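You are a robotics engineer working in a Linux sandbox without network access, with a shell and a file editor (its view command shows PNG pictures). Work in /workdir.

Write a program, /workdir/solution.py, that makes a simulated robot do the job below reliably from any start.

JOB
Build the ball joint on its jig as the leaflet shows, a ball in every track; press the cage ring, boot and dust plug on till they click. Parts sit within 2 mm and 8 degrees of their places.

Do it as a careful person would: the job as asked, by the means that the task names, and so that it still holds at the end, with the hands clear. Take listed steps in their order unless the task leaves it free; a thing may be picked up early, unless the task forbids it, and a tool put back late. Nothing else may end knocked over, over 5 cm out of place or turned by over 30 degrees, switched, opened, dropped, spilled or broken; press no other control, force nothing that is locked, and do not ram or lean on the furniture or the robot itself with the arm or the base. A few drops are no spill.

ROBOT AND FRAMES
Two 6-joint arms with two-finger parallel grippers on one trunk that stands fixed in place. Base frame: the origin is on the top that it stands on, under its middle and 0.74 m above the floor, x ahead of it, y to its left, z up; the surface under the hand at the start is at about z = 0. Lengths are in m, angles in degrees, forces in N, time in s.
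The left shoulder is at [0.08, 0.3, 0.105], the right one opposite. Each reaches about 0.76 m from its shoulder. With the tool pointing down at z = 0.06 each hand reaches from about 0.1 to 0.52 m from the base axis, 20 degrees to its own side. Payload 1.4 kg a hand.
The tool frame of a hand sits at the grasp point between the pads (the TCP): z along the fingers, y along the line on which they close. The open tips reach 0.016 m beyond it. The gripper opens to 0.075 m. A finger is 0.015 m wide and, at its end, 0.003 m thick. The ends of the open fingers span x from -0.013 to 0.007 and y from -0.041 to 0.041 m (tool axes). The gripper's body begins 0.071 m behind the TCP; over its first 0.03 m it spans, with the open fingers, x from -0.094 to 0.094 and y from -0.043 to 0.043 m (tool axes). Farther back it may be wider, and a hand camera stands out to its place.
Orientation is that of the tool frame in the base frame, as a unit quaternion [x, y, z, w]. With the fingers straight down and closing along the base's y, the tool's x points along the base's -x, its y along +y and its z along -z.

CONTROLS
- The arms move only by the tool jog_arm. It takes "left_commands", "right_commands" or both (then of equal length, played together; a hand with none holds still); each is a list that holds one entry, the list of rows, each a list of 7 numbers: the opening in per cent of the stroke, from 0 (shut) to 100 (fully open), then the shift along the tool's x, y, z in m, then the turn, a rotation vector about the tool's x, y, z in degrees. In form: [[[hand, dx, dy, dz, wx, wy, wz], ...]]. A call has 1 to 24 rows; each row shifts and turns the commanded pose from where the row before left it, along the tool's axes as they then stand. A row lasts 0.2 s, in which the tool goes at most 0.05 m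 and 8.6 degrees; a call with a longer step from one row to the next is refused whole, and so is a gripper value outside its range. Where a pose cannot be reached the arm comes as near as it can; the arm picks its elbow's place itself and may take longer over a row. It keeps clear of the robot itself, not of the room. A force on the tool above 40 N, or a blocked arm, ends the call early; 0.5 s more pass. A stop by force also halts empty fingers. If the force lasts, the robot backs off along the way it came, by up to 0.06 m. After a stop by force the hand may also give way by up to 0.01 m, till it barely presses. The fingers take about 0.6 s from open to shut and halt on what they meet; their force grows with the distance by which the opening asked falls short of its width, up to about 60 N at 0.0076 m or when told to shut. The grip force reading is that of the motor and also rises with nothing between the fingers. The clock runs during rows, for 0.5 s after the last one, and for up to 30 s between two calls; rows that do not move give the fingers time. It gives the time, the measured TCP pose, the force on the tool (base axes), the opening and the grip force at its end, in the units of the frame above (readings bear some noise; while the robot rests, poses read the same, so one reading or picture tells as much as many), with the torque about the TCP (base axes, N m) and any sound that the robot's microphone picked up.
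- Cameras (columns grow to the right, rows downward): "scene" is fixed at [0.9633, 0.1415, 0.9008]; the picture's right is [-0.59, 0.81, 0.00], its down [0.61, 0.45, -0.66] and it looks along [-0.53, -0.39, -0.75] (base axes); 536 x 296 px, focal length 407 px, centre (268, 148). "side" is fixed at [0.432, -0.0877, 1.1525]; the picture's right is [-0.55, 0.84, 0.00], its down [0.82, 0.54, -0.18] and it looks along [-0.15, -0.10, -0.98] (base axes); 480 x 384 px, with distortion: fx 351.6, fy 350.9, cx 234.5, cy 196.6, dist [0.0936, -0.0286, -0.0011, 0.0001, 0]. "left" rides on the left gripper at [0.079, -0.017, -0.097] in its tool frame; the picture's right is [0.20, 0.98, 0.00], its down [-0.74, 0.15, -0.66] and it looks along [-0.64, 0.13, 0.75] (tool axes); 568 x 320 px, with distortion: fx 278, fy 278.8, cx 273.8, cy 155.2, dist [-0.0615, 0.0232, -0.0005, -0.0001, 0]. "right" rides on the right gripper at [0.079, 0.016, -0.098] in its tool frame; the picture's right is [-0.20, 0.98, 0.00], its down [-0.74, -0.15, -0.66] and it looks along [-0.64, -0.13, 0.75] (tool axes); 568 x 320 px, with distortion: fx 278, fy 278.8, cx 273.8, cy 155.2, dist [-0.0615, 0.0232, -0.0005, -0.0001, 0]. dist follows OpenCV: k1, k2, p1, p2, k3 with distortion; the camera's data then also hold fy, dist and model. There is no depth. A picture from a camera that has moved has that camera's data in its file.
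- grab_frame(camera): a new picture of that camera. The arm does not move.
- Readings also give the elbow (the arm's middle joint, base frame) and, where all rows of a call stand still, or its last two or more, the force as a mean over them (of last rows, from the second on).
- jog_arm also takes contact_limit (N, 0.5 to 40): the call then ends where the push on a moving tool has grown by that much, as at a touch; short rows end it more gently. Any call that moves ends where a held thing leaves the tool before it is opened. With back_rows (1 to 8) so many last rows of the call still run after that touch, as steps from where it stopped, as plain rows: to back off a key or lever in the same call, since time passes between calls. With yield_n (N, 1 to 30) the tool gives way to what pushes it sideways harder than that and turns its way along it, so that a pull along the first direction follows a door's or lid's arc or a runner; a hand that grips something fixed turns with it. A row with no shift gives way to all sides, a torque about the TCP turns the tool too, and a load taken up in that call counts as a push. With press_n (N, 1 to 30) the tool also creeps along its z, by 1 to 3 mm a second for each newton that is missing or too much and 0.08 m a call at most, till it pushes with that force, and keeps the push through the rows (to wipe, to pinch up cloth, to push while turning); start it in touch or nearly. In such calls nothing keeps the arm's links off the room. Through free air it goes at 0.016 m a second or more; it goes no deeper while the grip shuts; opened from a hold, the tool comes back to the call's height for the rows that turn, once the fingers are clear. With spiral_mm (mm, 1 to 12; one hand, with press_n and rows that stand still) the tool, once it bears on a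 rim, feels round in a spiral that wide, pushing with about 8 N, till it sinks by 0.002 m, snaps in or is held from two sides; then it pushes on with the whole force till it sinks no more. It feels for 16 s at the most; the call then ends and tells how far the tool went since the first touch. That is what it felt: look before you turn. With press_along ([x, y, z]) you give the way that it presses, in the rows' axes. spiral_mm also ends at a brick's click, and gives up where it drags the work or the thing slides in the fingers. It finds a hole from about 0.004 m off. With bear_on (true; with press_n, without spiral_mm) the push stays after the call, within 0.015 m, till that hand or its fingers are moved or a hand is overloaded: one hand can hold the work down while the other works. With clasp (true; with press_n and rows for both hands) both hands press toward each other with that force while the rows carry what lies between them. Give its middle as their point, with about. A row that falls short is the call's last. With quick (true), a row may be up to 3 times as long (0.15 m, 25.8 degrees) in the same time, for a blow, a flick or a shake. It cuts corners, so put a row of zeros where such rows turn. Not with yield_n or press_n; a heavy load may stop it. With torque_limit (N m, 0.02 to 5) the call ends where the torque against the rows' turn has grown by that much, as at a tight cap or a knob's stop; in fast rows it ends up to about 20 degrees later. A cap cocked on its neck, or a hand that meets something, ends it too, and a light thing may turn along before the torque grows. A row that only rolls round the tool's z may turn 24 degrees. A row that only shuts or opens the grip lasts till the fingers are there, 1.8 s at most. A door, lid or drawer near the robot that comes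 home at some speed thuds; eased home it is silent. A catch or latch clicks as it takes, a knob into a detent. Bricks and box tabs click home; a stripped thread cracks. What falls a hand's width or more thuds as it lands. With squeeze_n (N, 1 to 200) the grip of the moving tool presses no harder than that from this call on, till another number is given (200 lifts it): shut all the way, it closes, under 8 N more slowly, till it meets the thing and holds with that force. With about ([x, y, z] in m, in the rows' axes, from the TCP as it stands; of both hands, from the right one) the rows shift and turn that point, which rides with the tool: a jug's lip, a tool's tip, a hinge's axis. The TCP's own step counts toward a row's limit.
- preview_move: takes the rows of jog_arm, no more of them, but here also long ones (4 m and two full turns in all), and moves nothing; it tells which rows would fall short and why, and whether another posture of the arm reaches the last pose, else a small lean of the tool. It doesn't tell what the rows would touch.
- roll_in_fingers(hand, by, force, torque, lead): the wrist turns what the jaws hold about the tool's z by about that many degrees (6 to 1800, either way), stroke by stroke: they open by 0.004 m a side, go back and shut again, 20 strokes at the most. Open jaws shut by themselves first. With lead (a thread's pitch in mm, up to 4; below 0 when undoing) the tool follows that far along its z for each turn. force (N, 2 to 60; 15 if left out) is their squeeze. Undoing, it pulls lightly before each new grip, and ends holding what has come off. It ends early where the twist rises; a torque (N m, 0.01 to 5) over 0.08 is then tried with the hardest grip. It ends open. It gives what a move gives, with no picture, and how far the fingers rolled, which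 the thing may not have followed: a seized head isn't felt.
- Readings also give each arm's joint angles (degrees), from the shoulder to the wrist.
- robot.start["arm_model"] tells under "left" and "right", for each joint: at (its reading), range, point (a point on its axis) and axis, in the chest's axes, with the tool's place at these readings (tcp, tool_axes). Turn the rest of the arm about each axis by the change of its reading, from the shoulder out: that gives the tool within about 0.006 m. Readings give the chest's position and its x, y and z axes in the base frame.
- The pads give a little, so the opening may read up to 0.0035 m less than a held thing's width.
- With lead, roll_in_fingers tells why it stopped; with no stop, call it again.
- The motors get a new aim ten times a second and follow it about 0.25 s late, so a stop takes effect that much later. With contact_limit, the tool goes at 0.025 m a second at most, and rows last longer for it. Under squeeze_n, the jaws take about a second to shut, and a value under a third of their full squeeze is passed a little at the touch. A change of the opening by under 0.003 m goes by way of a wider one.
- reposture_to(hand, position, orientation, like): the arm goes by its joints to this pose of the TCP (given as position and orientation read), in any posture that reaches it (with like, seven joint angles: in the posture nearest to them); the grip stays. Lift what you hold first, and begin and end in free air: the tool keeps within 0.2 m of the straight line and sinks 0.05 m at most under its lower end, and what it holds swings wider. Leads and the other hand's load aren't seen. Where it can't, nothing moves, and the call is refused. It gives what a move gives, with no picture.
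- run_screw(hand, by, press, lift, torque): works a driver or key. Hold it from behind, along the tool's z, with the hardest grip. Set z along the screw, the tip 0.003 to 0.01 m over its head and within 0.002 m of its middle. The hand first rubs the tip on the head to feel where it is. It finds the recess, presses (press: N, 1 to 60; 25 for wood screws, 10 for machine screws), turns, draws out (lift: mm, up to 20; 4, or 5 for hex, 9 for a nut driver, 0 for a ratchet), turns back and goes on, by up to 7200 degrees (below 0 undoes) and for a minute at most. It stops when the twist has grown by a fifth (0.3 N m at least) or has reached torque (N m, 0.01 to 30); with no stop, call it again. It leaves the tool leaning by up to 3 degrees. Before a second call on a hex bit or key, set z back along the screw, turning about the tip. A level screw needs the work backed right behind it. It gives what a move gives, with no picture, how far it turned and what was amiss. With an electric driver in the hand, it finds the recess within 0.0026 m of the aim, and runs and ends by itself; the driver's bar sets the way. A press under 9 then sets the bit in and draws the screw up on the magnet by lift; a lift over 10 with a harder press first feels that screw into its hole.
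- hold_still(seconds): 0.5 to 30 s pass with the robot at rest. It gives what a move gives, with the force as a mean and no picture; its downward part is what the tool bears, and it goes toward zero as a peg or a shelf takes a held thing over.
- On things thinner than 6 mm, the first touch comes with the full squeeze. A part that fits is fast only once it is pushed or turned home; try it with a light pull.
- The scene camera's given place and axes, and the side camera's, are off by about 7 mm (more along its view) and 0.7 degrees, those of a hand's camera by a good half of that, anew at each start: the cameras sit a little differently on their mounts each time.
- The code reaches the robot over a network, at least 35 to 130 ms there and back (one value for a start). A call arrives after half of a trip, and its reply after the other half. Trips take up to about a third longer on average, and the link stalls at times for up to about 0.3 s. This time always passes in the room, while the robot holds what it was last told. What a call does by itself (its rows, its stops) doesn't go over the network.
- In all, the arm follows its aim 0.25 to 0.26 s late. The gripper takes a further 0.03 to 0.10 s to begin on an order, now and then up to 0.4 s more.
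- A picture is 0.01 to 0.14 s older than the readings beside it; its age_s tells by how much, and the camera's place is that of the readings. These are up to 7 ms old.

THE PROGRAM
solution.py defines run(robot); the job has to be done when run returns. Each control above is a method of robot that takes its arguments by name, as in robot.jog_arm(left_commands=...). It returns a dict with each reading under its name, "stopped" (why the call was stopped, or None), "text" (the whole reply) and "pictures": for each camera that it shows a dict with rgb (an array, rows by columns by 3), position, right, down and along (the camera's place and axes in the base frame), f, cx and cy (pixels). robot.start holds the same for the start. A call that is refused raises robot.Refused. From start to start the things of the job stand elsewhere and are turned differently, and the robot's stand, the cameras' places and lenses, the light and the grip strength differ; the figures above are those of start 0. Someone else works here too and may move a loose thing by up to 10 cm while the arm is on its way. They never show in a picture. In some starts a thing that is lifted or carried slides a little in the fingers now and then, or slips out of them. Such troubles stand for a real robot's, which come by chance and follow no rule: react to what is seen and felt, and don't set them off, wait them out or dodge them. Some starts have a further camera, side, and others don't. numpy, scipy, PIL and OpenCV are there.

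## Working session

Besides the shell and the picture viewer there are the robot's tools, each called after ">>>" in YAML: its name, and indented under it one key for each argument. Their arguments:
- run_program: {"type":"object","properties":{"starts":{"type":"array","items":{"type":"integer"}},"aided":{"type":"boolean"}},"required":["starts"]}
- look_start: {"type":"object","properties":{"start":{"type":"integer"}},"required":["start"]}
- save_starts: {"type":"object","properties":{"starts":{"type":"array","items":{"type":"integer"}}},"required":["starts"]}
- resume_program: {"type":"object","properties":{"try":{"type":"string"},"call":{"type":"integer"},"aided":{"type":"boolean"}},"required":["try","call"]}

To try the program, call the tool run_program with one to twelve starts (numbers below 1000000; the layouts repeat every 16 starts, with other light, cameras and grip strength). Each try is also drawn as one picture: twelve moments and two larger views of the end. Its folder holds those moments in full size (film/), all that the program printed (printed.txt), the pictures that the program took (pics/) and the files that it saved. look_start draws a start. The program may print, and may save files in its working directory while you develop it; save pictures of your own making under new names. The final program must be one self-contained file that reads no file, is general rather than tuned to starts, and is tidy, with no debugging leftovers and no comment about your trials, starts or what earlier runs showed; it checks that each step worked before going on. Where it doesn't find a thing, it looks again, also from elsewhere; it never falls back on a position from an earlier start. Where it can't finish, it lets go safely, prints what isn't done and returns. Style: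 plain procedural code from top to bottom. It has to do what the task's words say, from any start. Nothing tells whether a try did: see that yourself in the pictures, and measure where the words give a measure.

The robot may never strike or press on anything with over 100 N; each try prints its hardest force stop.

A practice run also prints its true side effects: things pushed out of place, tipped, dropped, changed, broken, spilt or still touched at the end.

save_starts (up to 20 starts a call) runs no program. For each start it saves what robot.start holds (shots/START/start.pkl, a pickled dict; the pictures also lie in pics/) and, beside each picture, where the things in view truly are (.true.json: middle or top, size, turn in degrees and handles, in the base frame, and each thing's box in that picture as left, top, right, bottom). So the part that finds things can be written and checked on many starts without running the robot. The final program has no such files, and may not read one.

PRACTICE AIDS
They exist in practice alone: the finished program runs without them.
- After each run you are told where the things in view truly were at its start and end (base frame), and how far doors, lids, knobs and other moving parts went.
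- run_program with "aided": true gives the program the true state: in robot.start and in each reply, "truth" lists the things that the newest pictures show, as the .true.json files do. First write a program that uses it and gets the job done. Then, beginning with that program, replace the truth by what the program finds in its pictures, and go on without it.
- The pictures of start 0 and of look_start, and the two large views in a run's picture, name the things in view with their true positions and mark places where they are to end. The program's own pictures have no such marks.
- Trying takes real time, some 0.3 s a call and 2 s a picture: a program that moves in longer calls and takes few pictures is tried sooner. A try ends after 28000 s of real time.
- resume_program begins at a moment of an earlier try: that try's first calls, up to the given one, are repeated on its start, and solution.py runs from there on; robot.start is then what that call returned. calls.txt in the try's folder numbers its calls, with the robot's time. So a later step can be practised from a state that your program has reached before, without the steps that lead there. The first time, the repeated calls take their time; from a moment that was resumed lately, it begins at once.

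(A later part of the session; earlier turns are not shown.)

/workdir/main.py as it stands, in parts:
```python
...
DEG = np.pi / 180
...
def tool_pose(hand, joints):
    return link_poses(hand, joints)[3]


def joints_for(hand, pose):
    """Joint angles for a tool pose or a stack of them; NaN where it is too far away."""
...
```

```bash
cd /workdir && cat src/p5_calib.py && cat ex_lib.py && cat ex_vis.py && cat montage.py && cat solution.py
```

```text
# ---------------------------------------------------------------- correcting the arms' readings
#
# One Kalman filter holds, for each arm, the error of each joint reading (a lasting offset, a passing
# one and the play) and the error of its camera's mount, and besides these the jig's place.

MOUNTS = {"left": (78.56, -16.32, -97.38, -34.35, -27.97, 74.69), "right": (78.65, 16.21, -98.46, -29.52, -36.22, 96.81)}
FIRST_ERROR = {"left": 0, "right": 24}
JIG_PLACE = slice(48, 51)
OFFSET_SPREAD = np.array([1.0, 1.0, 1.2, 2.5, 2.5, 3.5]) * DEG
PASSING_SPREAD = np.array([0.1, 0.1, 0.12, 0.2, 0.2, 0.2]) * DEG
PLAY = np.array([0.12, 0.03, 0.03, 0.1, 0.08, 0.05]) * DEG


def errors_of(hand, group):
    """Where an arm's offsets (0), passing offsets (1), play (2) or mount error (3) lie in the filter's state."""
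    return slice(FIRST_ERROR[hand] + 6 * group, FIRST_ERROR[hand] + 6 * group + 6)


def start_filter(job):
    job["state"] = np.r_[np.tile(np.r_[np.zeros(12), PLAY, np.zeros(6)], 2), np.zeros(3)]
    arm = np.r_[OFFSET_SPREAD, PASSING_SPREAD, np.full(6, 0.08 * DEG), np.full(3, 4 * MM), np.full(3, 0.25 * DEG)]
    job["covariance"] = np.diag(np.r_[arm, arm, 15 * MM, 15 * MM, 3 * DEG] ** 2)


def joint_errors(job, hand, state=None, slack=None):
    state = job["state"] if state is None else state
    slack = job[hand]["slack"] if slack is None else slack
    return state[errors_of(hand, 0)] + state[errors_of(hand, 1)] - state[errors_of(hand, 2)] * slack


def true_joints(job, hand, state=None):
    return job[hand]["joints"] + joint_errors(job, hand, state)


def true_tool(job, hand, state=None):
    return tool_pose(hand, true_joints(job, hand, state))


def mount(job, hand, state=None):
    """The camera's pose in the tool frame."""
    error = (job["state"] if state is None else state)[errors_of(hand, 3)]
    return step_to_pose(np.array(MOUNTS[hand]) * np.r_[[MM] * 3, [DEG] * 3] + np.r_[error[:3], 0, 0, 0]) @ step_to_pose(np.r_[0, 0, 0, error[3:]])


def jig_pose(job, state=None):
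    x, y, heading = (job["state"] if state is None else state)[JIG_PLACE]
    return shift(x, y) @ turn("z", heading)


def let_drift(job, hand, travel):
    """The passing offsets are forgotten as the joints travel."""
    kept = np.exp(-(travel + 0.3 * travel.max()) / (25 * DEG))
    scale = np.ones(len(job["state"]))
    scale[errors_of(hand, 1)] = kept
    job["state"] = job["state"] * scale
    job["covariance"] = job["covariance"] * np.outer(scale, scale)
    job["covariance"][errors_of(hand, 1), errors_of(hand, 1)] += np.diag((1 - kept ** 2) * PASSING_SPREAD ** 2)


def state_slopes(relative, state):
    """Change of a pose, given as a function of the filter's state, with that state."""
    back = inverse(relative(state))
    return np.array([pose_to_step(back @ relative(state + step)) for step in np.eye(len(state)) * 1e-6]).T * 1e6


def seen_by(job, hand, placed):
    """A thing's pose in the camera's frame as a function of the state; placed gives it in the base frame."""
    return lambda state: inverse(true_tool(job, hand, state) @ mount(job, hand, state)) @ placed(state)


def uncertainty(job, relative):
    slopes = state_slopes(relative, job["state"])
    return slopes @ job["covariance"] @ slopes.T


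def learn(job, view, fit, relative, floor):
    """Take a fit into the filter; floor is the covariance of what no picture can tell better."""
    measured = inverse(view["camera"]) @ fit["pose"]
    soften = np.linalg.inv(np.eye(6) + fit["information"] @ floor)
    information, pull = soften @ fit["information"], soften @ fit["pull"]
    before, state, stiffness = job["state"], job["state"], np.linalg.inv(job["covariance"])
    for _ in range(3):
        slopes = state_slopes(relative, state)
        miss = pose_to_step(inverse(measured) @ relative(state))
        total = stiffness + slopes.T @ information @ slopes
        state = state + np.linalg.solve(total, slopes.T @ (pull - information @ miss) - stiffness @ (state - before))
    job["state"], job["covariance"] = state, np.linalg.inv(total)
    place_view(job, view)


def place_view(job, view):
    """Give a hand camera's view, taken in the arm's present posture, its best known pose."""
    view["tool"] = true_tool(job, view["hand"])
    view["camera"] = view["tool"] @ mount(job, view["hand"])


def look(job, hand):
    """A new view from a hand's camera."""
    view = make_view(job["robot"].grab_frame(camera=hand)["pictures"][hand], np.eye(4))
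    view.update(hand=hand, opening=job[hand]["opening"])
    place_view(job, view)
    view["fingers"] = finger_mask(view)
    return view


def learn_mount(job, hand):
    """Find where the camera truly sits from the open fingers in its picture."""
    view = look(job, hand)
    tool, edges, best = view["tool"], finger_edges(hand, view["opening"]), (-1.0, None)
    for depth in np.arange(-12, 13, 3) * MM:
        pose = shift(*(view["camera"][:3, 2] * depth)) @ tool
        merit = agreement_map(view, pose, edges, 36)
        row, column = np.unravel_index(merit.argmax(), merit.shape)
        aside = view["camera"][:3, :2] @ [column - 36, row - 36] * (0.112 + depth) / view["lens"][0, 0]
        if merit.max() > best[0]:
            best = merit.max(), shift(*aside) @ pose

    def relative(state):
        return inverse(mount(job, hand, state))
    pose, information, pull = refine(view, best[1], edges, tool, uncertainty(job, relative), (5, 4, 3, 2, 1.5, 1.5))
    if agreement(view, pose, edges) < 0.5:
        return False
    learn(job, view, {"pose": pose, "information": information, "pull": pull}, relative, spread(0.15, 0.1))
    return True


import numpy as np, pickle, os, sys, time
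from scipy.spatial.transform import Rotation as Rot

def pose_of(rep, hand):
    return np.array(rep[hand + '_position'], float), Rot.from_quat(rep[hand + '_orientation']).as_matrix()

def down(yaw_deg, pitch=0.0):
    """Tool down, camera looking along yaw; pitch>0 lifts the fingers forward."""
    return (Rot.from_euler('z', yaw_deg, degrees=True) * Rot.from_euler('y', 180 - pitch, degrees=True)).as_matrix()

def rows_between(p0, R0, p1, R1, grip, step=0.04, turn=7.5, nmin=1):
    rv = Rot.from_matrix(R0.T @ R1).as_rotvec()
    n = int(max(nmin, np.ceil(np.linalg.norm(p1 - p0) / step), np.ceil(np.degrees(np.linalg.norm(rv)) / turn)))
    rows = []
    for i in range(n):
        Ri = R0 @ Rot.from_rotvec(rv * i / n).as_matrix()
        rows.append([float(grip)] + [float(v) for v in Ri.T @ (p1 - p0) / n] + [float(v) for v in np.degrees(rv / n)])
    return rows

class Arm:
    def __init__(s, robot, hand):
        s.robot, s.hand = robot, hand
        s.rep = robot.start
        s.p, s.R = pose_of(robot.start, hand)
        s.grip = 100
    def go(s, p, R=None, grip=None, step=0.04, extra=0, **kw):
        p = np.array(p, float)
        R = s.R if R is None else R
        if grip is not None: s.grip = grip
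        rows = rows_between(s.p, s.R, p, R, s.grip, step) + [[float(s.grip), 0, 0, 0, 0, 0, 0]] * extra
        for i in range(0, len(rows), 24):
            s.rep = s.robot.jog_arm(**{s.hand + '_commands': [rows[i:i + 24]]}, **kw)
            if s.rep['stopped']:
                print('stopped', s.rep['stopped']); break
        s.p, s.R = p, R
        pm, Rm = pose_of(s.rep, s.hand)
        print(f"t={s.rep['clock']:.1f} cmd {np.round(p,4)} err {np.round((pm-p)*1000,1)} rot {np.round(np.degrees(Rot.from_matrix(Rm@R.T).as_rotvec()),2)} F {s.rep[s.hand+'_ft_force']} j {s.rep[s.hand+'_joint angles']} op {s.rep[s.hand+'_opening']} pics {list(s.rep.get('pictures',{}))}")
        return s.rep

SIDE = {'left': 1.0, 'right': -1.0}
LIMITS = np.array([[-148, 173], [-88, 118], [2, 175], [-88, 88], [2, 178], [-118, 118]], float)
FLIP = np.diag([-1.0, 1.0, -1.0])
def rx(a): c, s = np.cos(a), np.sin(a); return np.array([[1, 0, 0], [0, c, -s], [0, s, c]])
def ry(a): c, s = np.cos(a), np.sin(a); return np.array([[c, 0, s], [0, 1, 0], [-s, 0, c]])
def rz(a): c, s = np.cos(a), np.sin(a); return np.array([[c, -s, 0], [s, c, 0], [0, 0, 1]])
def ik(hand, p, R):
    s = SIDE[hand]
    w = p - 0.044 * R[:, 0] - 0.1662 * R[:, 2] - np.array([0.06, 0.3 * s, 0.105])
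    phi = np.arctan2(w[1], w[0])
    M = rz(-phi) @ R @ FLIP
    psi, a, b = np.arctan2(M[0, 2], M[2, 2]), -np.arcsin(np.clip(M[1, 2], -1, 1)), np.arctan2(M[1, 0], M[1, 1])
    r, h = np.hypot(w[0], w[1]) - 0.02 + 0.074 * np.sin(psi), w[2] + 0.074 * np.cos(psi)
    l1, l2 = 0.264, np.hypot(0.245, 0.06)
    c = (r * r + h * h - l1 * l1 - l2 * l2) / (2 * l1 * l2)
    if abs(c) > 1: return None
    bend = np.arccos(c)
    q2 = np.arctan2(r, h) - np.arctan2(l2 * np.sin(bend), l1 + l2 * c)
    q4 = bend + np.arctan2(0.06, 0.245)
    return np.degrees([-s * phi, q2, q4, np.pi + psi - q2 - q4, np.pi / 2 + s * a, s * b])
def margin(hand, p, R):
    q = ik(hand, np.asarray(p, float), R)
    if q is None: return -99.
    return min((q - LIMITS[:, 0]).min(), (LIMITS[:, 1] - q).min())
def fk(hand, q):
    s = SIDE[hand]; q = np.radians(q)
    R = rz(-s * q[0]); p = np.array([0.06, 0.3 * s, 0.105]) + R @ [0.02, 0, 0]
    R = R @ ry(q[1]); p = p + R @ [0, 0, 0.264]
    R = R @ ry(q[2] - np.pi / 2); p = p + R @ [0.245, 0, 0.06]
    R = R @ ry(q[3] - np.pi / 2); p = p + R @ [0, 0, -0.074]
    R = R @ rx(s * (q[4] - np.pi / 2)) @ rz(s * q[5]) @ FLIP
    return p + R @ [0.044, 0, 0.1662], R

import cv2
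CAM_AT = {'left': np.array([0.079, -0.017, -0.097]), 'right': np.array([0.079, 0.016, -0.098])}
def cam_of(pic):
    R = np.array([pic['right'], pic['down'], pic['along']], float).T
    U, _, Vt = np.linalg.svd(R)
    K = np.array([[pic['f'], 0, pic['cx']], [0, pic.get('fy', pic['f']), pic['cy']], [0, 0, 1]])
    return dict(p=np.array(pic['position'], float), R=U @ Vt, K=K, dist=np.array(pic.get('dist', np.zeros(5)), float))
def project(c, P):
    X = (np.asarray(P, float) - c['p']) @ c['R']
    x, y = X[..., 0] / X[..., 2], X[..., 1] / X[..., 2]
    k1, k2, p1, p2, k3 = c['dist']; r2 = x * x + y * y
    g = 1 + r2 * (k1 + r2 * (k2 + r2 * k3))
    u = x * g + 2 * p1 * x * y + p2 * (r2 + 2 * x * x); v = y * g + p1 * (r2 + 2 * y * y) + 2 * p2 * x * y
    return np.stack([c['K'][0, 0] * u + c['K'][0, 2], c['K'][1, 1] * v + c['K'][1, 2]], -1)
def rays(c, px):
    n = cv2.undistortPoints(np.asarray(px, float).reshape(-1, 1, 2), c['K'], c['dist']).reshape(-1, 2)
    return np.c_[n, np.ones(len(n))] @ c['R'].T
def on_plane(c, px, z):
    d = rays(c, px)
    return c['p'] + d * ((z - c['p'][2]) / d[:, 2])[:, None]
def look_pose(hand, target, dist, elev, az, mount):
    """tool pose with camera aimed at target (a little above picture centre, away from fingers)"""
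    pc, Rc = mount
    R = down(az, 49 - elev + 8)
    d = R @ Rc @ np.array([0, -0.14, 1]); d /= np.linalg.norm(d)
    return np.array(target) - dist * d - R @ pc, R
def mount_of(rep, hand):
    p, R = pose_of(rep, hand); c = cam_of(rep['pictures'][hand])
    return R.T @ (c['p'] - p), R.T @ c['R']
def path_margin(hand, p0, R0, p1, R1, n=12):
    rv = Rot.from_matrix(R0.T @ R1).as_rotvec()
    return min(margin(hand, p0 + (p1 - p0) * t, R0 @ Rot.from_rotvec(rv * t).as_matrix()) for t in np.linspace(0, 1, n))
def go_joint(a, p, R, **kw):
    q0, q1 = ik(a.hand, a.p, a.R), ik(a.hand, np.array(p, float), R)
    n = int(max(2, np.ceil(np.abs(q1 - q0).max() / 4.5)))
    rows = []; pp, RR = a.p, a.R
    for t in np.linspace(0, 1, n + 1)[1:]:
        pn, Rn = fk(a.hand, q0 + (q1 - q0) * t)
        rows += rows_between(pp, RR, pn, Rn, a.grip, 0.045, 8.3); pp, RR = pn, Rn
    rows += [[float(a.grip), 0, 0, 0, 0, 0, 0]] * 2
    for i in range(0, len(rows), 24):
        a.rep = a.robot.jog_arm(**{a.hand + '_commands': [rows[i:i + 24]]}, **kw)
        if a.rep['stopped'] or 'out of reach' in a.rep['text']: print('STOP', a.rep['stopped'], a.rep['text'])
    a.p, a.R = pp, RR
    return a.rep
from ex_lib import *
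def circle(r, z, cx=0., cy=0., n=None, a0=0., a1=2*np.pi):
    n = n or max(8, int(r * (a1 - a0) / 0.002))
    a = a0 + (np.arange(n) + .5) * (a1 - a0) / n
    return np.c_[cx + r * np.cos(a), cy + r * np.sin(a), np.full(n, z), -np.sin(a), np.cos(a), np.zeros(n)]
def line(a, b, n=None):
    a, b = np.array(a, float), np.array(b, float); L = np.linalg.norm(b - a)
    n = n or max(2, int(L / 0.002))
    t = (np.arange(n) + .5) / n
    return np.c_[a + t[:, None] * (b - a), np.tile((b - a) / L, (n, 1))]
def poly(pts, n=None):
    return np.vstack([line(pts[i], pts[(i + 1) % len(pts)], n) for i in range(len(pts))])
def hexagon(r, z, a0=0.):
    return [(r * np.cos(a0 + k * np.pi / 3), r * np.sin(a0 + k * np.pi / 3), z) for k in range(6)]
def flanks(r, z0, z1, eye, n=None, cx=0., cy=0., r1=None):
    d = np.hypot(eye[0]-cx, eye[1]-cy); r1 = r if r1 is None else r1
    a = np.arctan2(eye[1]-cy, eye[0]-cx); b = np.arccos(np.clip((r + (r1-r)/(z1-z0)*(eye[2]-z0)) / d, -1, 1))
    return np.vstack([line((cx+r*np.cos(a+s*b), cy+r*np.sin(a+s*b), z0), (cx+r1*np.cos(a+s*b), cy+r1*np.sin(a+s*b), z1), n) for s in (-1, 1)])
def visible(E, eye, inside):
    d = eye - E[:, :3]; d /= np.linalg.norm(d, axis=1)[:, None]
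    s = np.r_[np.arange(0.0015, 0.012, 0.001), np.arange(0.012, 0.09, 0.002)]
    X = E[:, None, :3] + s[None, :, None] * d[:, None]
    return ~inside(X[..., 0], X[..., 1], X[..., 2]).any(1)
def prep(rgb):
    return np.sqrt(cv2.GaussianBlur(rgb.astype('float32'), (0, 0), 0.6) + 8) * 16
def normals(c, P, T):
    u = project(c, P); t = project(c, P + 1e-4 * T) - u
    t /= np.linalg.norm(t, axis=1)[:, None] + 1e-12
    return u, np.c_[-t[:, 1], t[:, 0]]
def measure(img, u, n, reach):
    s = np.arange(-reach - 1, reach + 1.01, 0.5); t = np.c_[n[:, 1], -n[:, 0]]
    acc = 0
    for k in (-1, 0, 1):
        X = (u[:, None] + s[None, :, None] * n[:, None] + k * t[:, None]).astype('float32')
        acc = acc + cv2.remap(img, X[..., 0], X[..., 1], cv2.INTER_CUBIC, borderMode=cv2.BORDER_REPLICATE) / 3
    g = np.linalg.norm(acc[:, 2:] - acc[:, :-2], axis=2); s = s[1:-1]
    pk = (g[:, 1:-1] >= g[:, :-2]) & (g[:, 1:-1] > g[:, 2:])
    sc = np.where(pk, np.sqrt(g[:, 1:-1]) * np.exp(-0.5 * (s[1:-1] / (0.7 * reach)) ** 2), 0)
    i = sc.argmax(1) + 1; r = np.arange(len(u))
    a, b, c_ = g[r, i - 1], g[r, i], g[r, i + 1]
    off = s[i] + 0.25 * (a - c_) / np.minimum(a - 2 * b + c_, -1e-6)
    st = np.where(sc.max(1) > 0, b, 0)
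    return np.where(st>0,off,0), st
def moved(c, x, about=np.zeros(3)):
    D = Rot.from_rotvec(x[3:6]).as_matrix()
    return dict(c, p=about + D @ (c['p'] - about) + x[:3], R=D @ c['R'])
def in_frame(c, R, t):
    return dict(c, p=R.T @ (c['p'] - t), R=R.T @ c['R'])
def field(img):
    gx = cv2.Sobel(img, -1, 1, 0) / 8; gy = cv2.Sobel(img, -1, 0, 1) / 8
    a, b, e = (gx * gx - gy * gy).sum(2), 2 * (gx * gy).sum(2), (gx * gx + gy * gy).sum(2)
    return cv2.GaussianBlur(np.dstack([a, b]) / (e + 16)[..., None], (0, 0), 1.0)
def shift_search(F, u, n, reach):
    H, W = F.shape[:2]; pad = reach
    Fp = cv2.copyMakeBorder(F, pad, pad, pad, pad, cv2.BORDER_CONSTANT)
    ui = np.round(u).astype(int); acc = np.zeros((2 * reach + 1, 2 * reach + 1), 'float32')
    for (x, y), (a, b) in zip(ui, n):
        if 0 <= x < W and 0 <= y < H:
            acc += Fp[y:y + 2 * reach + 1, x:x + 2 * reach + 1] @ np.array([a * a - b * b, 2 * a * b], 'float32')
    return acc / len(u)
def overlay(rgb, us, box=None, k=4, flip=True):
    u = np.vstack(us)
    if box is None:
        lo = np.maximum(u.min(0) - 10, 0).astype(int); hi = np.minimum(u.max(0) + 10, rgb.shape[1::-1]).astype(int)
    else: lo, hi = np.array(box[:2]), np.array(box[2:])
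    im = cv2.resize(rgb[lo[1]:hi[1], lo[0]:hi[0]], None, fx=k, fy=k, interpolation=cv2.INTER_CUBIC)
    im = (255*(im/255.)**0.75).astype('uint8')
    for uu, col in zip(us, [(255, 0, 0), (0, 255, 0), (255, 255, 0), (255, 0, 255)]):
        for q in (uu - lo + .5) * k - .5: cv2.circle(im, (int(round(q[0]*8)), int(round(q[1]*8))), 8, col, -1, cv2.LINE_AA, 3)
    return im[::-1, ::-1].copy() if flip else im
import sys, numpy as np
from PIL import Image, ImageDraw
def montage(files, out, cols=2, scale=1.0, labels=None):
    ims=[Image.open(f).convert('RGB') if isinstance(f,str) else Image.fromarray(f) for f in files]
    ims=[i.resize((int(i.width*scale),int(i.height*scale)),Image.LANCZOS) for i in ims]
    w=max(i.width for i in ims);h=max(i.height for i in ims)
    rows=(len(ims)+cols-1)//cols
    M=Image.new('RGB',(w*cols,h*rows))
    for k,i in enumerate(ims):
        M.paste(i,((k%cols)*w,(k//cols)*h))
        l=labels[k] if labels else (files[k] if isinstance(files[k],str) else str(k))
        ImageDraw.Draw(M).text(((k%cols)*w+2,(k//cols)*h+2),str(l)[-40:],fill=(255,255,0))
    M.save(out)
if __name__=='__main__':
    montage(sys.argv[4:],sys.argv[1],int(sys.argv[2]),float(sys.argv[3]))
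import sys; sys.path.insert(0,'/workdir')
from ex_lib import *
np.set_printoptions(suppress=True,precision=2,linewidth=200)
def jq(a,qs,hold=0,**kw):
    rows=[];pp,RR=a.p,a.R
    for q in qs:
        pn,Rn=fk(a.hand,q); rows+=rows_between(pp,RR,pn,Rn,a.grip,0.045,8.3); pp,RR=pn,Rn
    rows+=[[float(a.grip),0,0,0,0,0,0]]*hold
    a.rep=a.robot.jog_arm(**{a.hand+'_commands':[rows]},**kw); a.p,a.R=pp,RR
    return ik(a.hand,*pose_of(a.rep,a.hand))
def show(a,tag,qt):
    p,R=pose_of(a.rep,a.hand); q=ik(a.hand,p,R)
    print(tag,'q-qt',q-qt,'q-cmd',q-ik(a.hand,a.p,a.R),'mm',(p-fk(a.hand,qt)[0])*1000,'F',a.rep[a.hand+'_ft_force'])
def run(robot):
    log=[]
    for hand,p in (('right',[0.22,-0.42,0.07]),('left',[0.3,0.27,0.09])):
        a = Arm(robot, hand)
        go_joint(a,p,down(0))
        for g in (100,70,40,20,0):
            a.grip=g; r=go_joint(a,a.p,a.R); r=go_joint(a,a.p,a.R)
            log.append(dict(hand=hand,rep=r,pic=robot.grab_frame(camera=hand)['pictures'][hand]))
        a.grip=100
    pickle.dump(log,open('log.pkl','wb'))
    q0=ik('left',a.p,a.R)
    show(a,'arr',q0); a.rep=robot.hold_still(seconds=2); show(a,'hold',q0)
    print('sweeps')
    for k in list(range(1,9))+list(range(7,-9,-1)):
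        jq(a,[q0+0.25*k]); show(a,f'k{k}',q0)
    for p,yaw in (([0.3,0.2,0.08],30),([0.42,0.35,0.07],-30),([0.2,0.05,0.07],-60)):
        go_joint(a,p,down(yaw)); qt=ik('left',a.p,a.R); qc=qt.copy(); show(a,'arrive',qt)
        for i in range(4):
            qc=qc+qt-ik('left',*pose_of(a.rep,'left')); jq(a,[qc]); show(a,' corr',qt)
        for amp,n in ((1.3,12),(1.6,22)):
            jq(a,[qt+3,qt]); show(a,' from+',qt)
            jq(a,[qt+amp*(1-i/n)*(-1)**(i+1)*np.array([1,1,-1,1,1,1]) for i in range(n+1)]); show(a,' dither',qt)
```

```bash
cd /workdir && ls tmp | head -50; ls runs/005_start7 runs/005_start7/pics | head -60; cat shots/7/pics/000_scene.true.json | head -c 3000
```

```text
jigfit.pkl
jigfit2.pkl
m1.png
m2.png
runs/005_start7:
calls.txt
film
film.png
log.pkl
pics
printed.txt
solution.py

runs/005_start7/pics:
000_left.json
000_left.png
000_right.json
000_right.png
000_scene.json
000_scene.png
000_side.json
000_side.png
002_left.json
002_left.png
005_left.json
005_left.png
007_left.json
007_left.png
010_left.json
010_left.png
012_left.json
012_left.png
015_left.json
015_left.png
017_left.json
017_left.png
020_left.json
020_left.png
022_left.json
022_left.png
025_left.json
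025_left.png
027_left.json
027_left.png
030_left.json
030_left.png
032_left.json
032_left.png
035_left.json
035_left.png
040_left.json
040_left.png
042_left.json
042_left.png
045_left.json
045_left.png
050_left.json
050_left.png
052_left.json
052_left.png
055_left.json
055_left.png
060_left.json
060_left.png
{"time_s": 0.0, "things": [{"name": "outer race", "centre": [0.258, 0.452, 0.013], "size": [0.08, 0.08, 0.026], "yaw": -5.0, "tilt": 0, "foot_top_z": [0.0, 0.026], "box": [225, 103, 250, 125]}, {"name": "ball cage", "centre": [0.38, 0.516, 0.009], "size": [0.056, 0.056, 0.018], "yaw": -9.0, "tilt": 0, "foot_top_z": [0.0, 0.019], "box": [254, 86, 270, 100]}, {"name": "inner race", "centre": [0.404, 0.344, 0.017], "size": [0.044, 0.046, 0.034], "yaw": 54.0, "tilt": 0, "foot_top_z": [0.0, 0.034], "box": [287, 111, 302, 126]}, {"name": "steel ball", "centre": [0.449, 0.264, 0.008], "size": [0.015, 0.015, 0.015], "yaw": -4.0, "tilt": 0, "foot_top_z": [0.0, 0.015]}, {"name": "steel ball", "centre": [0.418, 0.208, 0.008], "size": [0.015, 0.015, 0.015], "yaw": 44.0, "tilt": 0, "foot_top_z": [0.0, 0.015]}, {"name": "steel ball", "centre": [0.138, 0.19, 0.008], "size": [0.015, 0.015, 0.015], "yaw": -116.0, "tilt": 0, "foot_top_z": [0.0, 0.015]}, {"name": "steel ball", "centre": [0.191, 0.128, 0.008], "size": [0.015, 0.015, 0.015], "yaw": -89.0, "tilt": 0, "foot_top_z": [0.0, 0.015]}, {"name": "steel ball", "centre": [0.257, 0.369, 0.008], "size": [0.015, 0.015, 0.015], "yaw": 18.0, "tilt": 0, "foot_top_z": [0.0, 0.015]}, {"name": "steel ball", "centre": [0.146, -0.018, 0.008], "size": [0.015, 0.015, 0.015], "yaw": 13.0, "tilt": 0, "foot_top_z": [0.0, 0.015], "box": [279, 238, 285, 244]}, {"name": "cage ring", "centre": [0.13, 0.103, 0.006], "size": [0.056, 0.055, 0.012], "yaw":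 173.0, "tilt": 0, "foot_top_z": [0.0, 0.012], "box": [242, 198, 264, 218]}, {"name": "rubber boot", "centre": [0.411, 0.018, 0.035], "size": [0.088, 0.086, 0.069], "yaw": 155.0, "tilt": 0, "foot_top_z": [0.0, 0.069], "box": [344, 170, 376, 204]}, {"name": "dust plug", "centre": [0.165, 0.242, 0.015], "size": [0.03, 0.03, 0.029], "yaw": -37.0, "tilt": 0, "foot_top_z": [0.0, 0.029], "box": [236, 161, 246, 172]}, {"name": "stepped jaw", "centre": [0.383, -0.119, 0.012], "size": [0.049, 0.022, 0.023], "yaw": -87.0, "tilt": 0, "foot_top_z": [0.0, 0.023]}, {"name": "stepped jaw", "centre": [0.327, -0.119, 0.012], "size": [0.049, 0.022, 0.023], "yaw": -96.0, "tilt": 0, "foot_top_z": [0.0, 0.023], "box": [358, 230, 375, 253]}, {"name": "leaflet", "centre": [0.617, -0.4, 0.133], "size": [0.42, 0.193, 0.265], "yaw": -90.0, "tilt": 0, "foot_top_z": [0.0, 0.265], "box": [465, 136, 536, 296]}, {"name": "leaflet", "centre": [0.596, 0.145, 0.133], "size": [0.42, 0.193, 0.265], "yaw": -93.0, "tilt": 0, "foot_top_z": [0.0, 0.265], "box": [320, 25, 481, 200]}]}
```

View /workdir/start0/pics/000_scene.png

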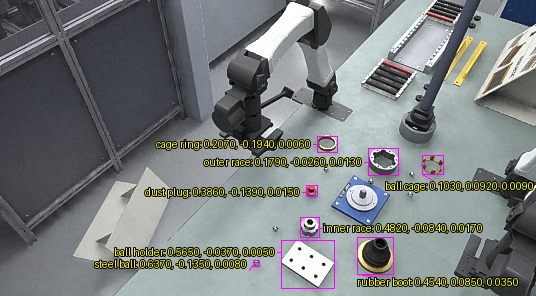

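```bash
cd /workdir && cat > t_calib.py <<'E'
import pickle, time, numpy as np
from main import *
import main as M
from montage import montage
np.set_printoptions(suppress=True,precision=2,linewidth=200)
log=pickle.load(open('runs/005_start7/log.pkl','rb'))
st=pickle.load(open('shots/7/start.pkl','rb'))
print([l['name'] for l in log]); print(log[0].keys(), st.keys())
print(log[0]['rep']['text'])
E
python3 t_calib.py
```

```text
['jig', 'jig', 'jig', 'jig', 'jig', 'jig', 'jig', 'jig', 'jig', 'jig', 'jig', 'jig', 'jig', 'jig', 'outer', 'outer', 'outer', 'cage', 'cage', 'cage', 'inner', 'inner', 'inner', 'boot', 'ring', 'ring', 'ring', 'plug', 'plug']
dict_keys(['name', 'cmd', 'rep', 'pic']) dict_keys(['stopped', 'text', 'clock', 'left_position', 'left_orientation', 'left_ft_force', 'left_torque', 'left_opening', 'left_finger_force', 'left_joint angles', 'left_elbow', 'right_position', 'right_orientation', 'right_ft_force', 'right_torque', 'right_opening', 'right_finger_force', 'right_joint angles', 'right_elbow', 'chest position', 'chest axes', 'pictures', 'arm_model'])
clock: 3.2
left_position: [0.2538, 0.2784, 0.0833]
left_orientation: [0.001, 1.0, -0.003, -0.009]
left_ft_force: [3.7, 1.1, 1.5]
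left_mean force: [5.15, 1.08, 1.73]
left_torque: [-0.02, 0.07, -0.06]
left_opening: 0.0749
left_finger_force: 0.0
left_joint angles: [4.9, -5.5, 0.0, 119.5, 66.9, 89.5, 4.8]
left_elbow: [0.055, 0.2998, 0.3681]
right_position: [0.3966, -0.2948, 0.129]
right_orientation: [0.001, 1.0, 0.006, -0.013]
right_ft_force: [-0.1, -0.1, 0.2]
right_mean force: [0.1, 0.09, -0.41]
right_torque: [0.03, 0.04, 0.01]
right_opening: 0.0749
right_finger_force: 0.1
right_joint angles: [0.5, 26.1, 0.0, 71.8, 83.6, 89.3, 0.6]
right_elbow: [0.196, -0.299, 0.342]
left joints allow a turn about the tool's z of: [130.0, -120.0]
chest position: [0.0, -0.0001, 0.105]
chest axes: [[1.0, 0.0, 0.0], [0.0, 1.0, 0.0], [0.0, 0.0, 1.0]]
```

```bash
cd /workdir && cat > t_stiff.py <<'E'
import pickle, time, numpy as np
from main import *
np.set_printoptions(suppress=True,precision=2,linewidth=200)
log=pickle.load(open('runs/005_start7/log.pkl','rb'))
def jac(hand,q):
    T=tool_pose(hand,q); J=np.zeros((6,6))
    for i in range(6):
        T2=tool_pose(hand,q+np.eye(6)[i]*1e-6)
        J[:3,i]=(T2[:3,3]-T[:3,3])*1e6; J[3:,i]=Rotation.from_matrix(T2[:3,:3]@T[:3,:3].T).as_rotvec()*1e6
    return J
D=[];Tq=[]
for l in log:
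    r=l['rep']; T=tool_pose('left',np.delete(r['left_joint angles'],2)*DEG); T[:3,3]=r['left_position']
    q=joints_for('left',T); C=np.eye(4); C[:3,3]=l['cmd'][0]; C[:3,:3]=l['cmd'][1]
    c=joints_for('left',C); tau=jac('left',q).T@np.r_[r['left_ft_force'],r['left_torque']]
    D.append((c-q)/DEG);Tq.append(tau); print((c-q)/DEG,tau)
D=np.array(D);Tq=np.array(Tq)
for i in range(6):
    A=np.c_[D[:,i],np.ones(len(D))]; x=np.linalg.lstsq(A,Tq[:,i],rcond=None)[0]
    print(i,x, 'Nm/rad',x[0]/DEG,'res',(A@x-Tq[:,i]).std())
E
python3 t_stiff.py; cat runs/006_start7/printed.txt | cut -c1-170 | tail -42
```

```text
[ 0.62 -0.33  0.54 -1.11  0.5   0.72] [-0.23 -0.27 -1.25 -0.72  0.2  -0.11]
[-0.04  0.64 -0.59  0.8  -0.31 -0.15] [ 0.22  0.28  1.37  0.8  -0.07  0.06]
[-0.05 -0.5   0.28 -0.48  0.5   0.65] [ 0.28 -0.28 -0.87 -0.39 -0.38  0.07]
[ 0.01 -0.71  0.47  0.23  0.3   0.71] [ 0.25 -0.11 -0.75 -0.63 -0.28  0.08]
[-0.28  0.64 -0.76  1.01 -0.56 -0.46] [ 0.56  0.21  0.97  0.42  0.03 -0.09]
[ 0.28 -0.14 -0.82  1.    0.61  0.36] [-0.21  0.1  -0.08 -0.34  0.15  0.05]
[-0.56 -0.11  0.33 -0.68 -0.66 -0.56] [ 0.28 -0.2  -0.96 -0.4  -0.38  0.18]
[ 0.    0.45 -0.55 -0.29 -0.3   0.  ] [-0.05  0.23  1.02  0.64 -0.    0.13]
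[ 0.36  0.4   0.01 -0.41  0.    0.06] [-0.41 -0.09  0.22  0.36  0.33  0.08]
[ 0.34  0.85 -0.9   1.02  0.49  0.72] [-0.43  0.13  0.99  0.49 -0.12  0.12]
[-0.1  -0.52  0.52 -0.79 -0.44 -0.24] [ 0.16 -0.37 -1.19 -0.64 -0.02 -0.08]
[ 0.25 -0.48 -0.78  0.66  0.8   0.65] [-0.22  0.43  0.54 -0.18  0.04 -0.06]
[-0.22  0.36 -0.7   0.69 -0.16  0.42] [ 0.05  0.29  1.14  0.38  0.08 -0.05]
[-0.    0.41  0.04 -0.35  0.5  -0.2 ] [ 0.33 -0.15 -0.4  -0.09 -0.3   0.11]
[ 0.11  0.51 -0.42  0.41 -0.1   0.11] [-0.1  -0.2  -0.19  0.08  0.1  -0.04]
[-0.13  0.18 -0.32  0.74 -0.48  0.55] [ 0.27  0.03  0.63  0.33  0.2  -0.17]
[ 0.65 -0.7   0.63 -0.77  0.72  0.32] [-0.04 -0.19 -1.15 -0.83  0.01  0.1 ]
[ 0.59  0.71 -0.61  0.51 -0.    0.09] [-0.19 -0.07  0.59  0.63  0.09  0.01]
[-0.16  0.48 -0.13  0.38 -0.55  0.6 ] [ 1.13  0.35  1.45  1.02  0.15 -0.33]
[ 0.31 -0.95  0.42 -0.73  0.58 -0.31] [-0.17 -0.24 -1.45 -1.14 -0.    0.2 ]
[ 0.6   0.35 -0.21  0.46 -0.2   0.3 ] [-0.25  0.71  2.3   1.61  0.14  0.01]
[ 0.1   0.7  -0.46  0.57 -0.37  0.62] [ 0.5   0.18  0.73  0.42  0.14 -0.17]
[ 0.6  -0.75  0.28 -0.43  0.95 -0.12] [-0.14 -0.16 -1.2  -0.94 -0.    0.15]
[ 0.41  1.02 -0.71  0.47 -0.13  0.23] [-0.1   1.14  2.01  1.44  0.01  0.21]
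[ 0.01  1.05 -0.38 -0.47  0.3   0.01] [-0.09 -0.12  0.12  0.36  0.02 -0.01]
[-0.09  0.62 -0.51  0.56 -0.6   0.51] [ 0.53  0.19  1.01  0.49  0.05 -0.11]
[ 0.46  0.3   0.16 -0.72  0.77  0.34] [-0.25 -0.33 -1.26 -0.74  0.21 -0.02]
[ -8.74  -1.68   1.34   3.53   0.7  -11.84] [ 0.04  0.18  0.72  0.31 -0.09  0.13]
[-5.94 -8.29  4.12  5.86  6.26 25.95] [-0.3  -0.37 -1.29 -0.92  0.23  0.08]
0 [0.   0.05] Nm/rad 0.09466639444552108 res 0.3405576511455194
1 [0.07 0.06] Nm/rad 4.135918855024128 res 0.31168128206549317
2 [-0.62  0.14] Nm/rad -35.37976453275521 res 0.9069430432646106
3 [0.05 0.04] Nm/rad 2.989931156987424 res 0.7046064175996584
4 [0.02 0.01] Nm/rad 1.425665231891258 res 0.17153187262573577
5 [-0.    0.02] Nm/rad -0.021272218277930615 res 0.12377628941382886
k6 q-qt [1.58 1.5  1.59 1.24 1.27 1.51] q-cmd [ 0.08 -0.    0.09 -0.26 -0.23  0.01] mm [-13.9  -2.3 -10. ] F [-1.6, 1.0, -0.7]
k5 q-qt [1.3  1.38 1.62 1.2  1.19 1.34] q-cmd [ 0.05  0.13  0.37 -0.05 -0.06  0.09] mm [-13.7  -1.3  -9.7] F [-3.3, 0.1, -2.7]
k4 q-qt [1.19 1.46 1.48 1.13 1.1  1.23] q-cmd [0.19 0.46 0.48 0.13 0.1  0.23] mm [-12.7  -1.2  -9.6] F [-2.6, -1.3, -1.9]
k3 q-qt [1.1  1.26 1.52 0.95 1.15 1.25] q-cmd [0.35 0.51 0.77 0.2  0.4  0.5 ] mm [-12.   -0.8  -9.2] F [1.6, -1.6, -2.4]
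k2 q-qt [0.82 1.17 1.27 0.79 0.99 1.07] q-cmd [0.32 0.67 0.77 0.29 0.49 0.57] mm [-10.   -0.2  -8.2] F [0.9, -0.5, -2.3]
k1 q-qt [0.34 1.06 0.65 0.77 0.52 0.69] q-cmd [0.09 0.81 0.4  0.52 0.27 0.44] mm [-6.7  0.3 -5.7] F [-1.4, 0.2, -0.9]
k0 q-qt [0.28 0.71 0.59 0.49 0.49 0.29] q-cmd [0.28 0.71 0.59 0.49 0.49 0.29] mm [-5.1  0.6 -4.4] F [-2.5, -0.7, -2.8]
k-1 q-qt [0.06 0.56 0.21 0.39 0.11 0.18] q-cmd [0.31 0.81 0.46 0.64 0.36 0.43] mm [-2.8  0.2 -2.6] F [-0.5, -0.8, -2.8]
k-2 q-qt [-0.1   0.28  0.01  0.06  0.08  0.13] q-cmd [0.4  0.78 0.51 0.56 0.58 0.63] mm [-0.3  0.6 -1.1] F [-3.2, -1.0, -3.2]
k-3 q-qt [-0.49  0.06 -0.42 -0.13 -0.3  -0.48] q-cmd [0.26 0.81 0.33 0.62 0.45 0.27] mm [2.7 1.3 1.2] F [4.7, -0.6, -0.1]
k-4 q-qt [-0.75 -0.22 -0.47 -0.4  -0.47 -0.51] q-cmd [0.25 0.78 0.53 0.6  0.53 0.49] mm [4.2 1.8 2.3] F [-3.2, 0.3, -2.5]
k-5 q-qt [-0.93 -0.67 -0.56 -0.78 -0.62 -0.57] q-cmd [0.32 0.58 0.69 0.47 0.63 0.68] mm [6.4 2.  4.2] F [-0.9, -1.4, -2.7]
k-6 q-qt [-1.28 -1.06 -0.74 -1.05 -1.03 -1.26] q-cmd [0.22 0.44 0.76 0.45 0.47 0.24] mm [8.5 2.7 6.3] F [2.3, -0.7, -0.5]
k-7 q-qt [-1.56 -1.08 -1.2  -1.04 -1.35 -1.52] q-cmd [0.19 0.67 0.55 0.71 0.4  0.23] mm [10.7  3.   8.2] F [-3.1, 0.0, -3.4]
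k-8 q-qt [-1.66 -1.18 -1.67 -1.29 -1.41 -1.61] q-cmd [0.34 0.82 0.33 0.71 0.59 0.39] mm [14.   3.1 10.3] F [0.0, -1.6, -1.7]
arrive q-qt [-0.38 -0.52 -0.15  0.38 -0.5  -0.47] q-cmd [-0.38 -0.52 -0.15  0.38 -0.5  -0.47] mm [-0.5  0.7  3.2] F [1.0, 1.6, 1.8]
 corr q-qt [-0.11 -0.04 -0.07  0.25 -0.22  0.05] q-cmd [-0.49 -0.56 -0.23  0.63 -0.71 -0.43] mm [-0.6 -0.   0.7] F [-3.7, 2.2, 0.0]
 corr q-qt [ 0.2  -0.04  0.19 -0.28  0.22  0.32] q-cmd [-0.3  -0.6  -0.04  0.35 -0.49 -0.1 ] mm [ 0.2 -0.5 -0.8] F [3.1, -1.6, 2.3]
 corr q-qt [ 0.17  0.15  0.22 -0.25  0.2   0.44] q-cmd [-0.13 -0.45  0.18  0.1  -0.3   0.33] mm [-0.1 -0.4 -1.7] F [-1.9, 0.3, -0.2]
 corr q-qt [ 0.14  0.06  0.25 -0.29  0.26  0.05] q-cmd [ 0.01 -0.39  0.44 -0.2  -0.04  0.38] mm [-0.1  0.1 -1.5] F [-0.8, 0.4, -0.5]
 from+ q-qt [ 0.02  0.67  0.61  0.6   0.48 -0.06] q-cmd [ 0.02  0.67  0.61  0.6   0.48 -0.06] mm [-5.4  2.9 -4.9] F [-4.3, -1.4, -3.6]
 dither q-qt [-0.03 -0.14  0.34 -0.2   0.    0.09] q-cmd [-0.03 -0.14  0.34 -0.2   0.    0.09] mm [-0.7  0.3 -0.8] F [-0.4, 0.2, -0.1]
 from+ q-qt [0.12 0.48 0.64 0.35 0.46 0.03] q-cmd [0.12 0.48 0.64 0.35 0.46 0.03] mm [-4.6  2.1 -4.4] F [3.3, -1.0, -1.8]
 dither q-qt [-0.08  0.01  0.3  -0.26  0.1   0.05] q-cmd [-0.08  0.01  0.3  -0.26  0.1   0.05] mm [-0.2  0.7 -1.4] F [-0.4, -0.4, -1.1]
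arrive q-qt [ 0.15 -0.67  0.79 -0.78  0.14  0.24] q-cmd [ 0.15 -0.67  0.79 -0.78  0.14  0.24] mm [ 0.  -0.7  0.6] F [-6.6, -1.7, -2.7]
 corr q-qt [ 0.14 -0.11  0.14 -0.21  0.18  0.23] q-cmd [ 0.29 -0.78  0.93 -0.98  0.32  0.48] mm [ 0.3 -0.5  0.1] F [-10.4, -2.2, -3.2]
 corr q-qt [-0.02  0.02 -0.09 -0.08  0.07 -0.29] q-cmd [ 0.27 -0.76  0.84 -1.06  0.39  0.18] mm [0.8 0.6 0.2] F [-3.4, -0.5, -0.8]
 corr q-qt [-0.15 -0.04 -0.02 -0.16 -0.08 -0.17] q-cmd [ 0.12 -0.8   0.82 -1.21  0.32  0.01] mm [0.7 0.9 0.2] F [-3.5, -1.1, -0.9]
 corr q-qt [-0.02  0.02 -0.08  0.17  0.04 -0.15] q-cmd [ 0.1  -0.78  0.74 -1.05  0.35 -0.13] mm [-0.3  0.3  0.3] F [-3.0, -1.8, -1.1]
 from+ q-qt [0.11 1.24 0.46 0.5  0.27 0.09] q-cmd [0.11 1.24 0.46 0.5  0.27 0.09] mm [-5.1 -0.3 -8.6] F [5.7, -1.1, -0.5]
 dither q-qt [-0.16  0.16  0.11 -0.02 -0.03 -0.18] q-cmd [-0.16  0.16  0.11 -0.02 -0.03 -0.18] mm [-0.6  1.  -1.4] F [-3.9, -0.4, -1.2]
 from+ q-qt [0.15 0.87 0.75 0.41 0.45 0.14] q-cmd [0.15 0.87 0.75 0.41 0.45 0.14] mm [-5.8 -0.1 -7.4] F [7.3, -0.7, -0.3]
 dither q-qt [-0.05 -0.27  0.45 -0.36 -0.18 -0.07] q-cmd [-0.05 -0.27  0.45 -0.36 -0.18 -0.07] mm [-0.4 -0.2 -0.4] F [0.4, 0.6, 0.7]
arrive q-qt [-0.28  0.56 -0.05  0.63 -0.54 -0.45] q-cmd [-0.28  0.56 -0.05  0.63 -0.54 -0.45] mm [-1.2  2.5 -1.9] F [2.0, -3.6, 1.3]
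 corr q-qt [-0.05  0.15 -0.04 -0.02 -0.06  0.21] q-cmd [-0.33  0.71 -0.08  0.62 -0.6  -0.24] mm [ 0.  -0.2 -0.6] F [2.5, -2.5, 0.5]
 corr q-qt [ 0.02  0.02 -0.06 -0.05  0.06  0.18] q-cmd [-0.31  0.73 -0.15  0.56 -0.54 -0.06] mm [ 0.2 -0.5  0.1] F [4.3, -7.2, 1.3]
 corr q-qt [ 0.12 -0.21  0.33 -0.26  0.22  0.02] q-cmd [-0.19  0.52  0.18  0.3  -0.32 -0.04] mm [-0.2  0.4 -0.4] F [0.5, -0.8, -0.9]
 corr q-qt [ 0.04 -0.32  0.43 -0.47  0.08  0.14] q-cmd [-0.15  0.2   0.61 -0.16 -0.24  0.09] mm [-0.1  0.  -0.4] F [1.4, -2.1, -1.1]
 from+ q-qt [0.33 0.89 0.67 0.7  0.64 0.5 ] q-cmd [0.33 0.89 0.67 0.7  0.64 0.5 ] mm [-3.5  6.  -5.8] F [-0.7, -0.5, -2.9]
 dither q-qt [ 0.06 -0.35  0.51 -0.16  0.    0.16] q-cmd [ 0.06 -0.35  0.51 -0.16  0.    0.16] mm [-1.2  1.3 -0.3] F [-0.6, 1.8, -0.2]
 from+ q-qt [0.36 0.77 0.62 0.56 0.57 0.22] q-cmd [0.36 0.77 0.62 0.56 0.57 0.22] mm [-3.2  5.1 -5.2] F [-3.3, 2.3, -3.3]
 dither q-qt [-0.04 -0.21  0.58 -0.53 -0.04 -0.04] q-cmd [-0.04 -0.21  0.58 -0.53 -0.04 -0.04] mm [-0.2  0.6 -1.5] F [-0.8, 2.3, -1.0]
```

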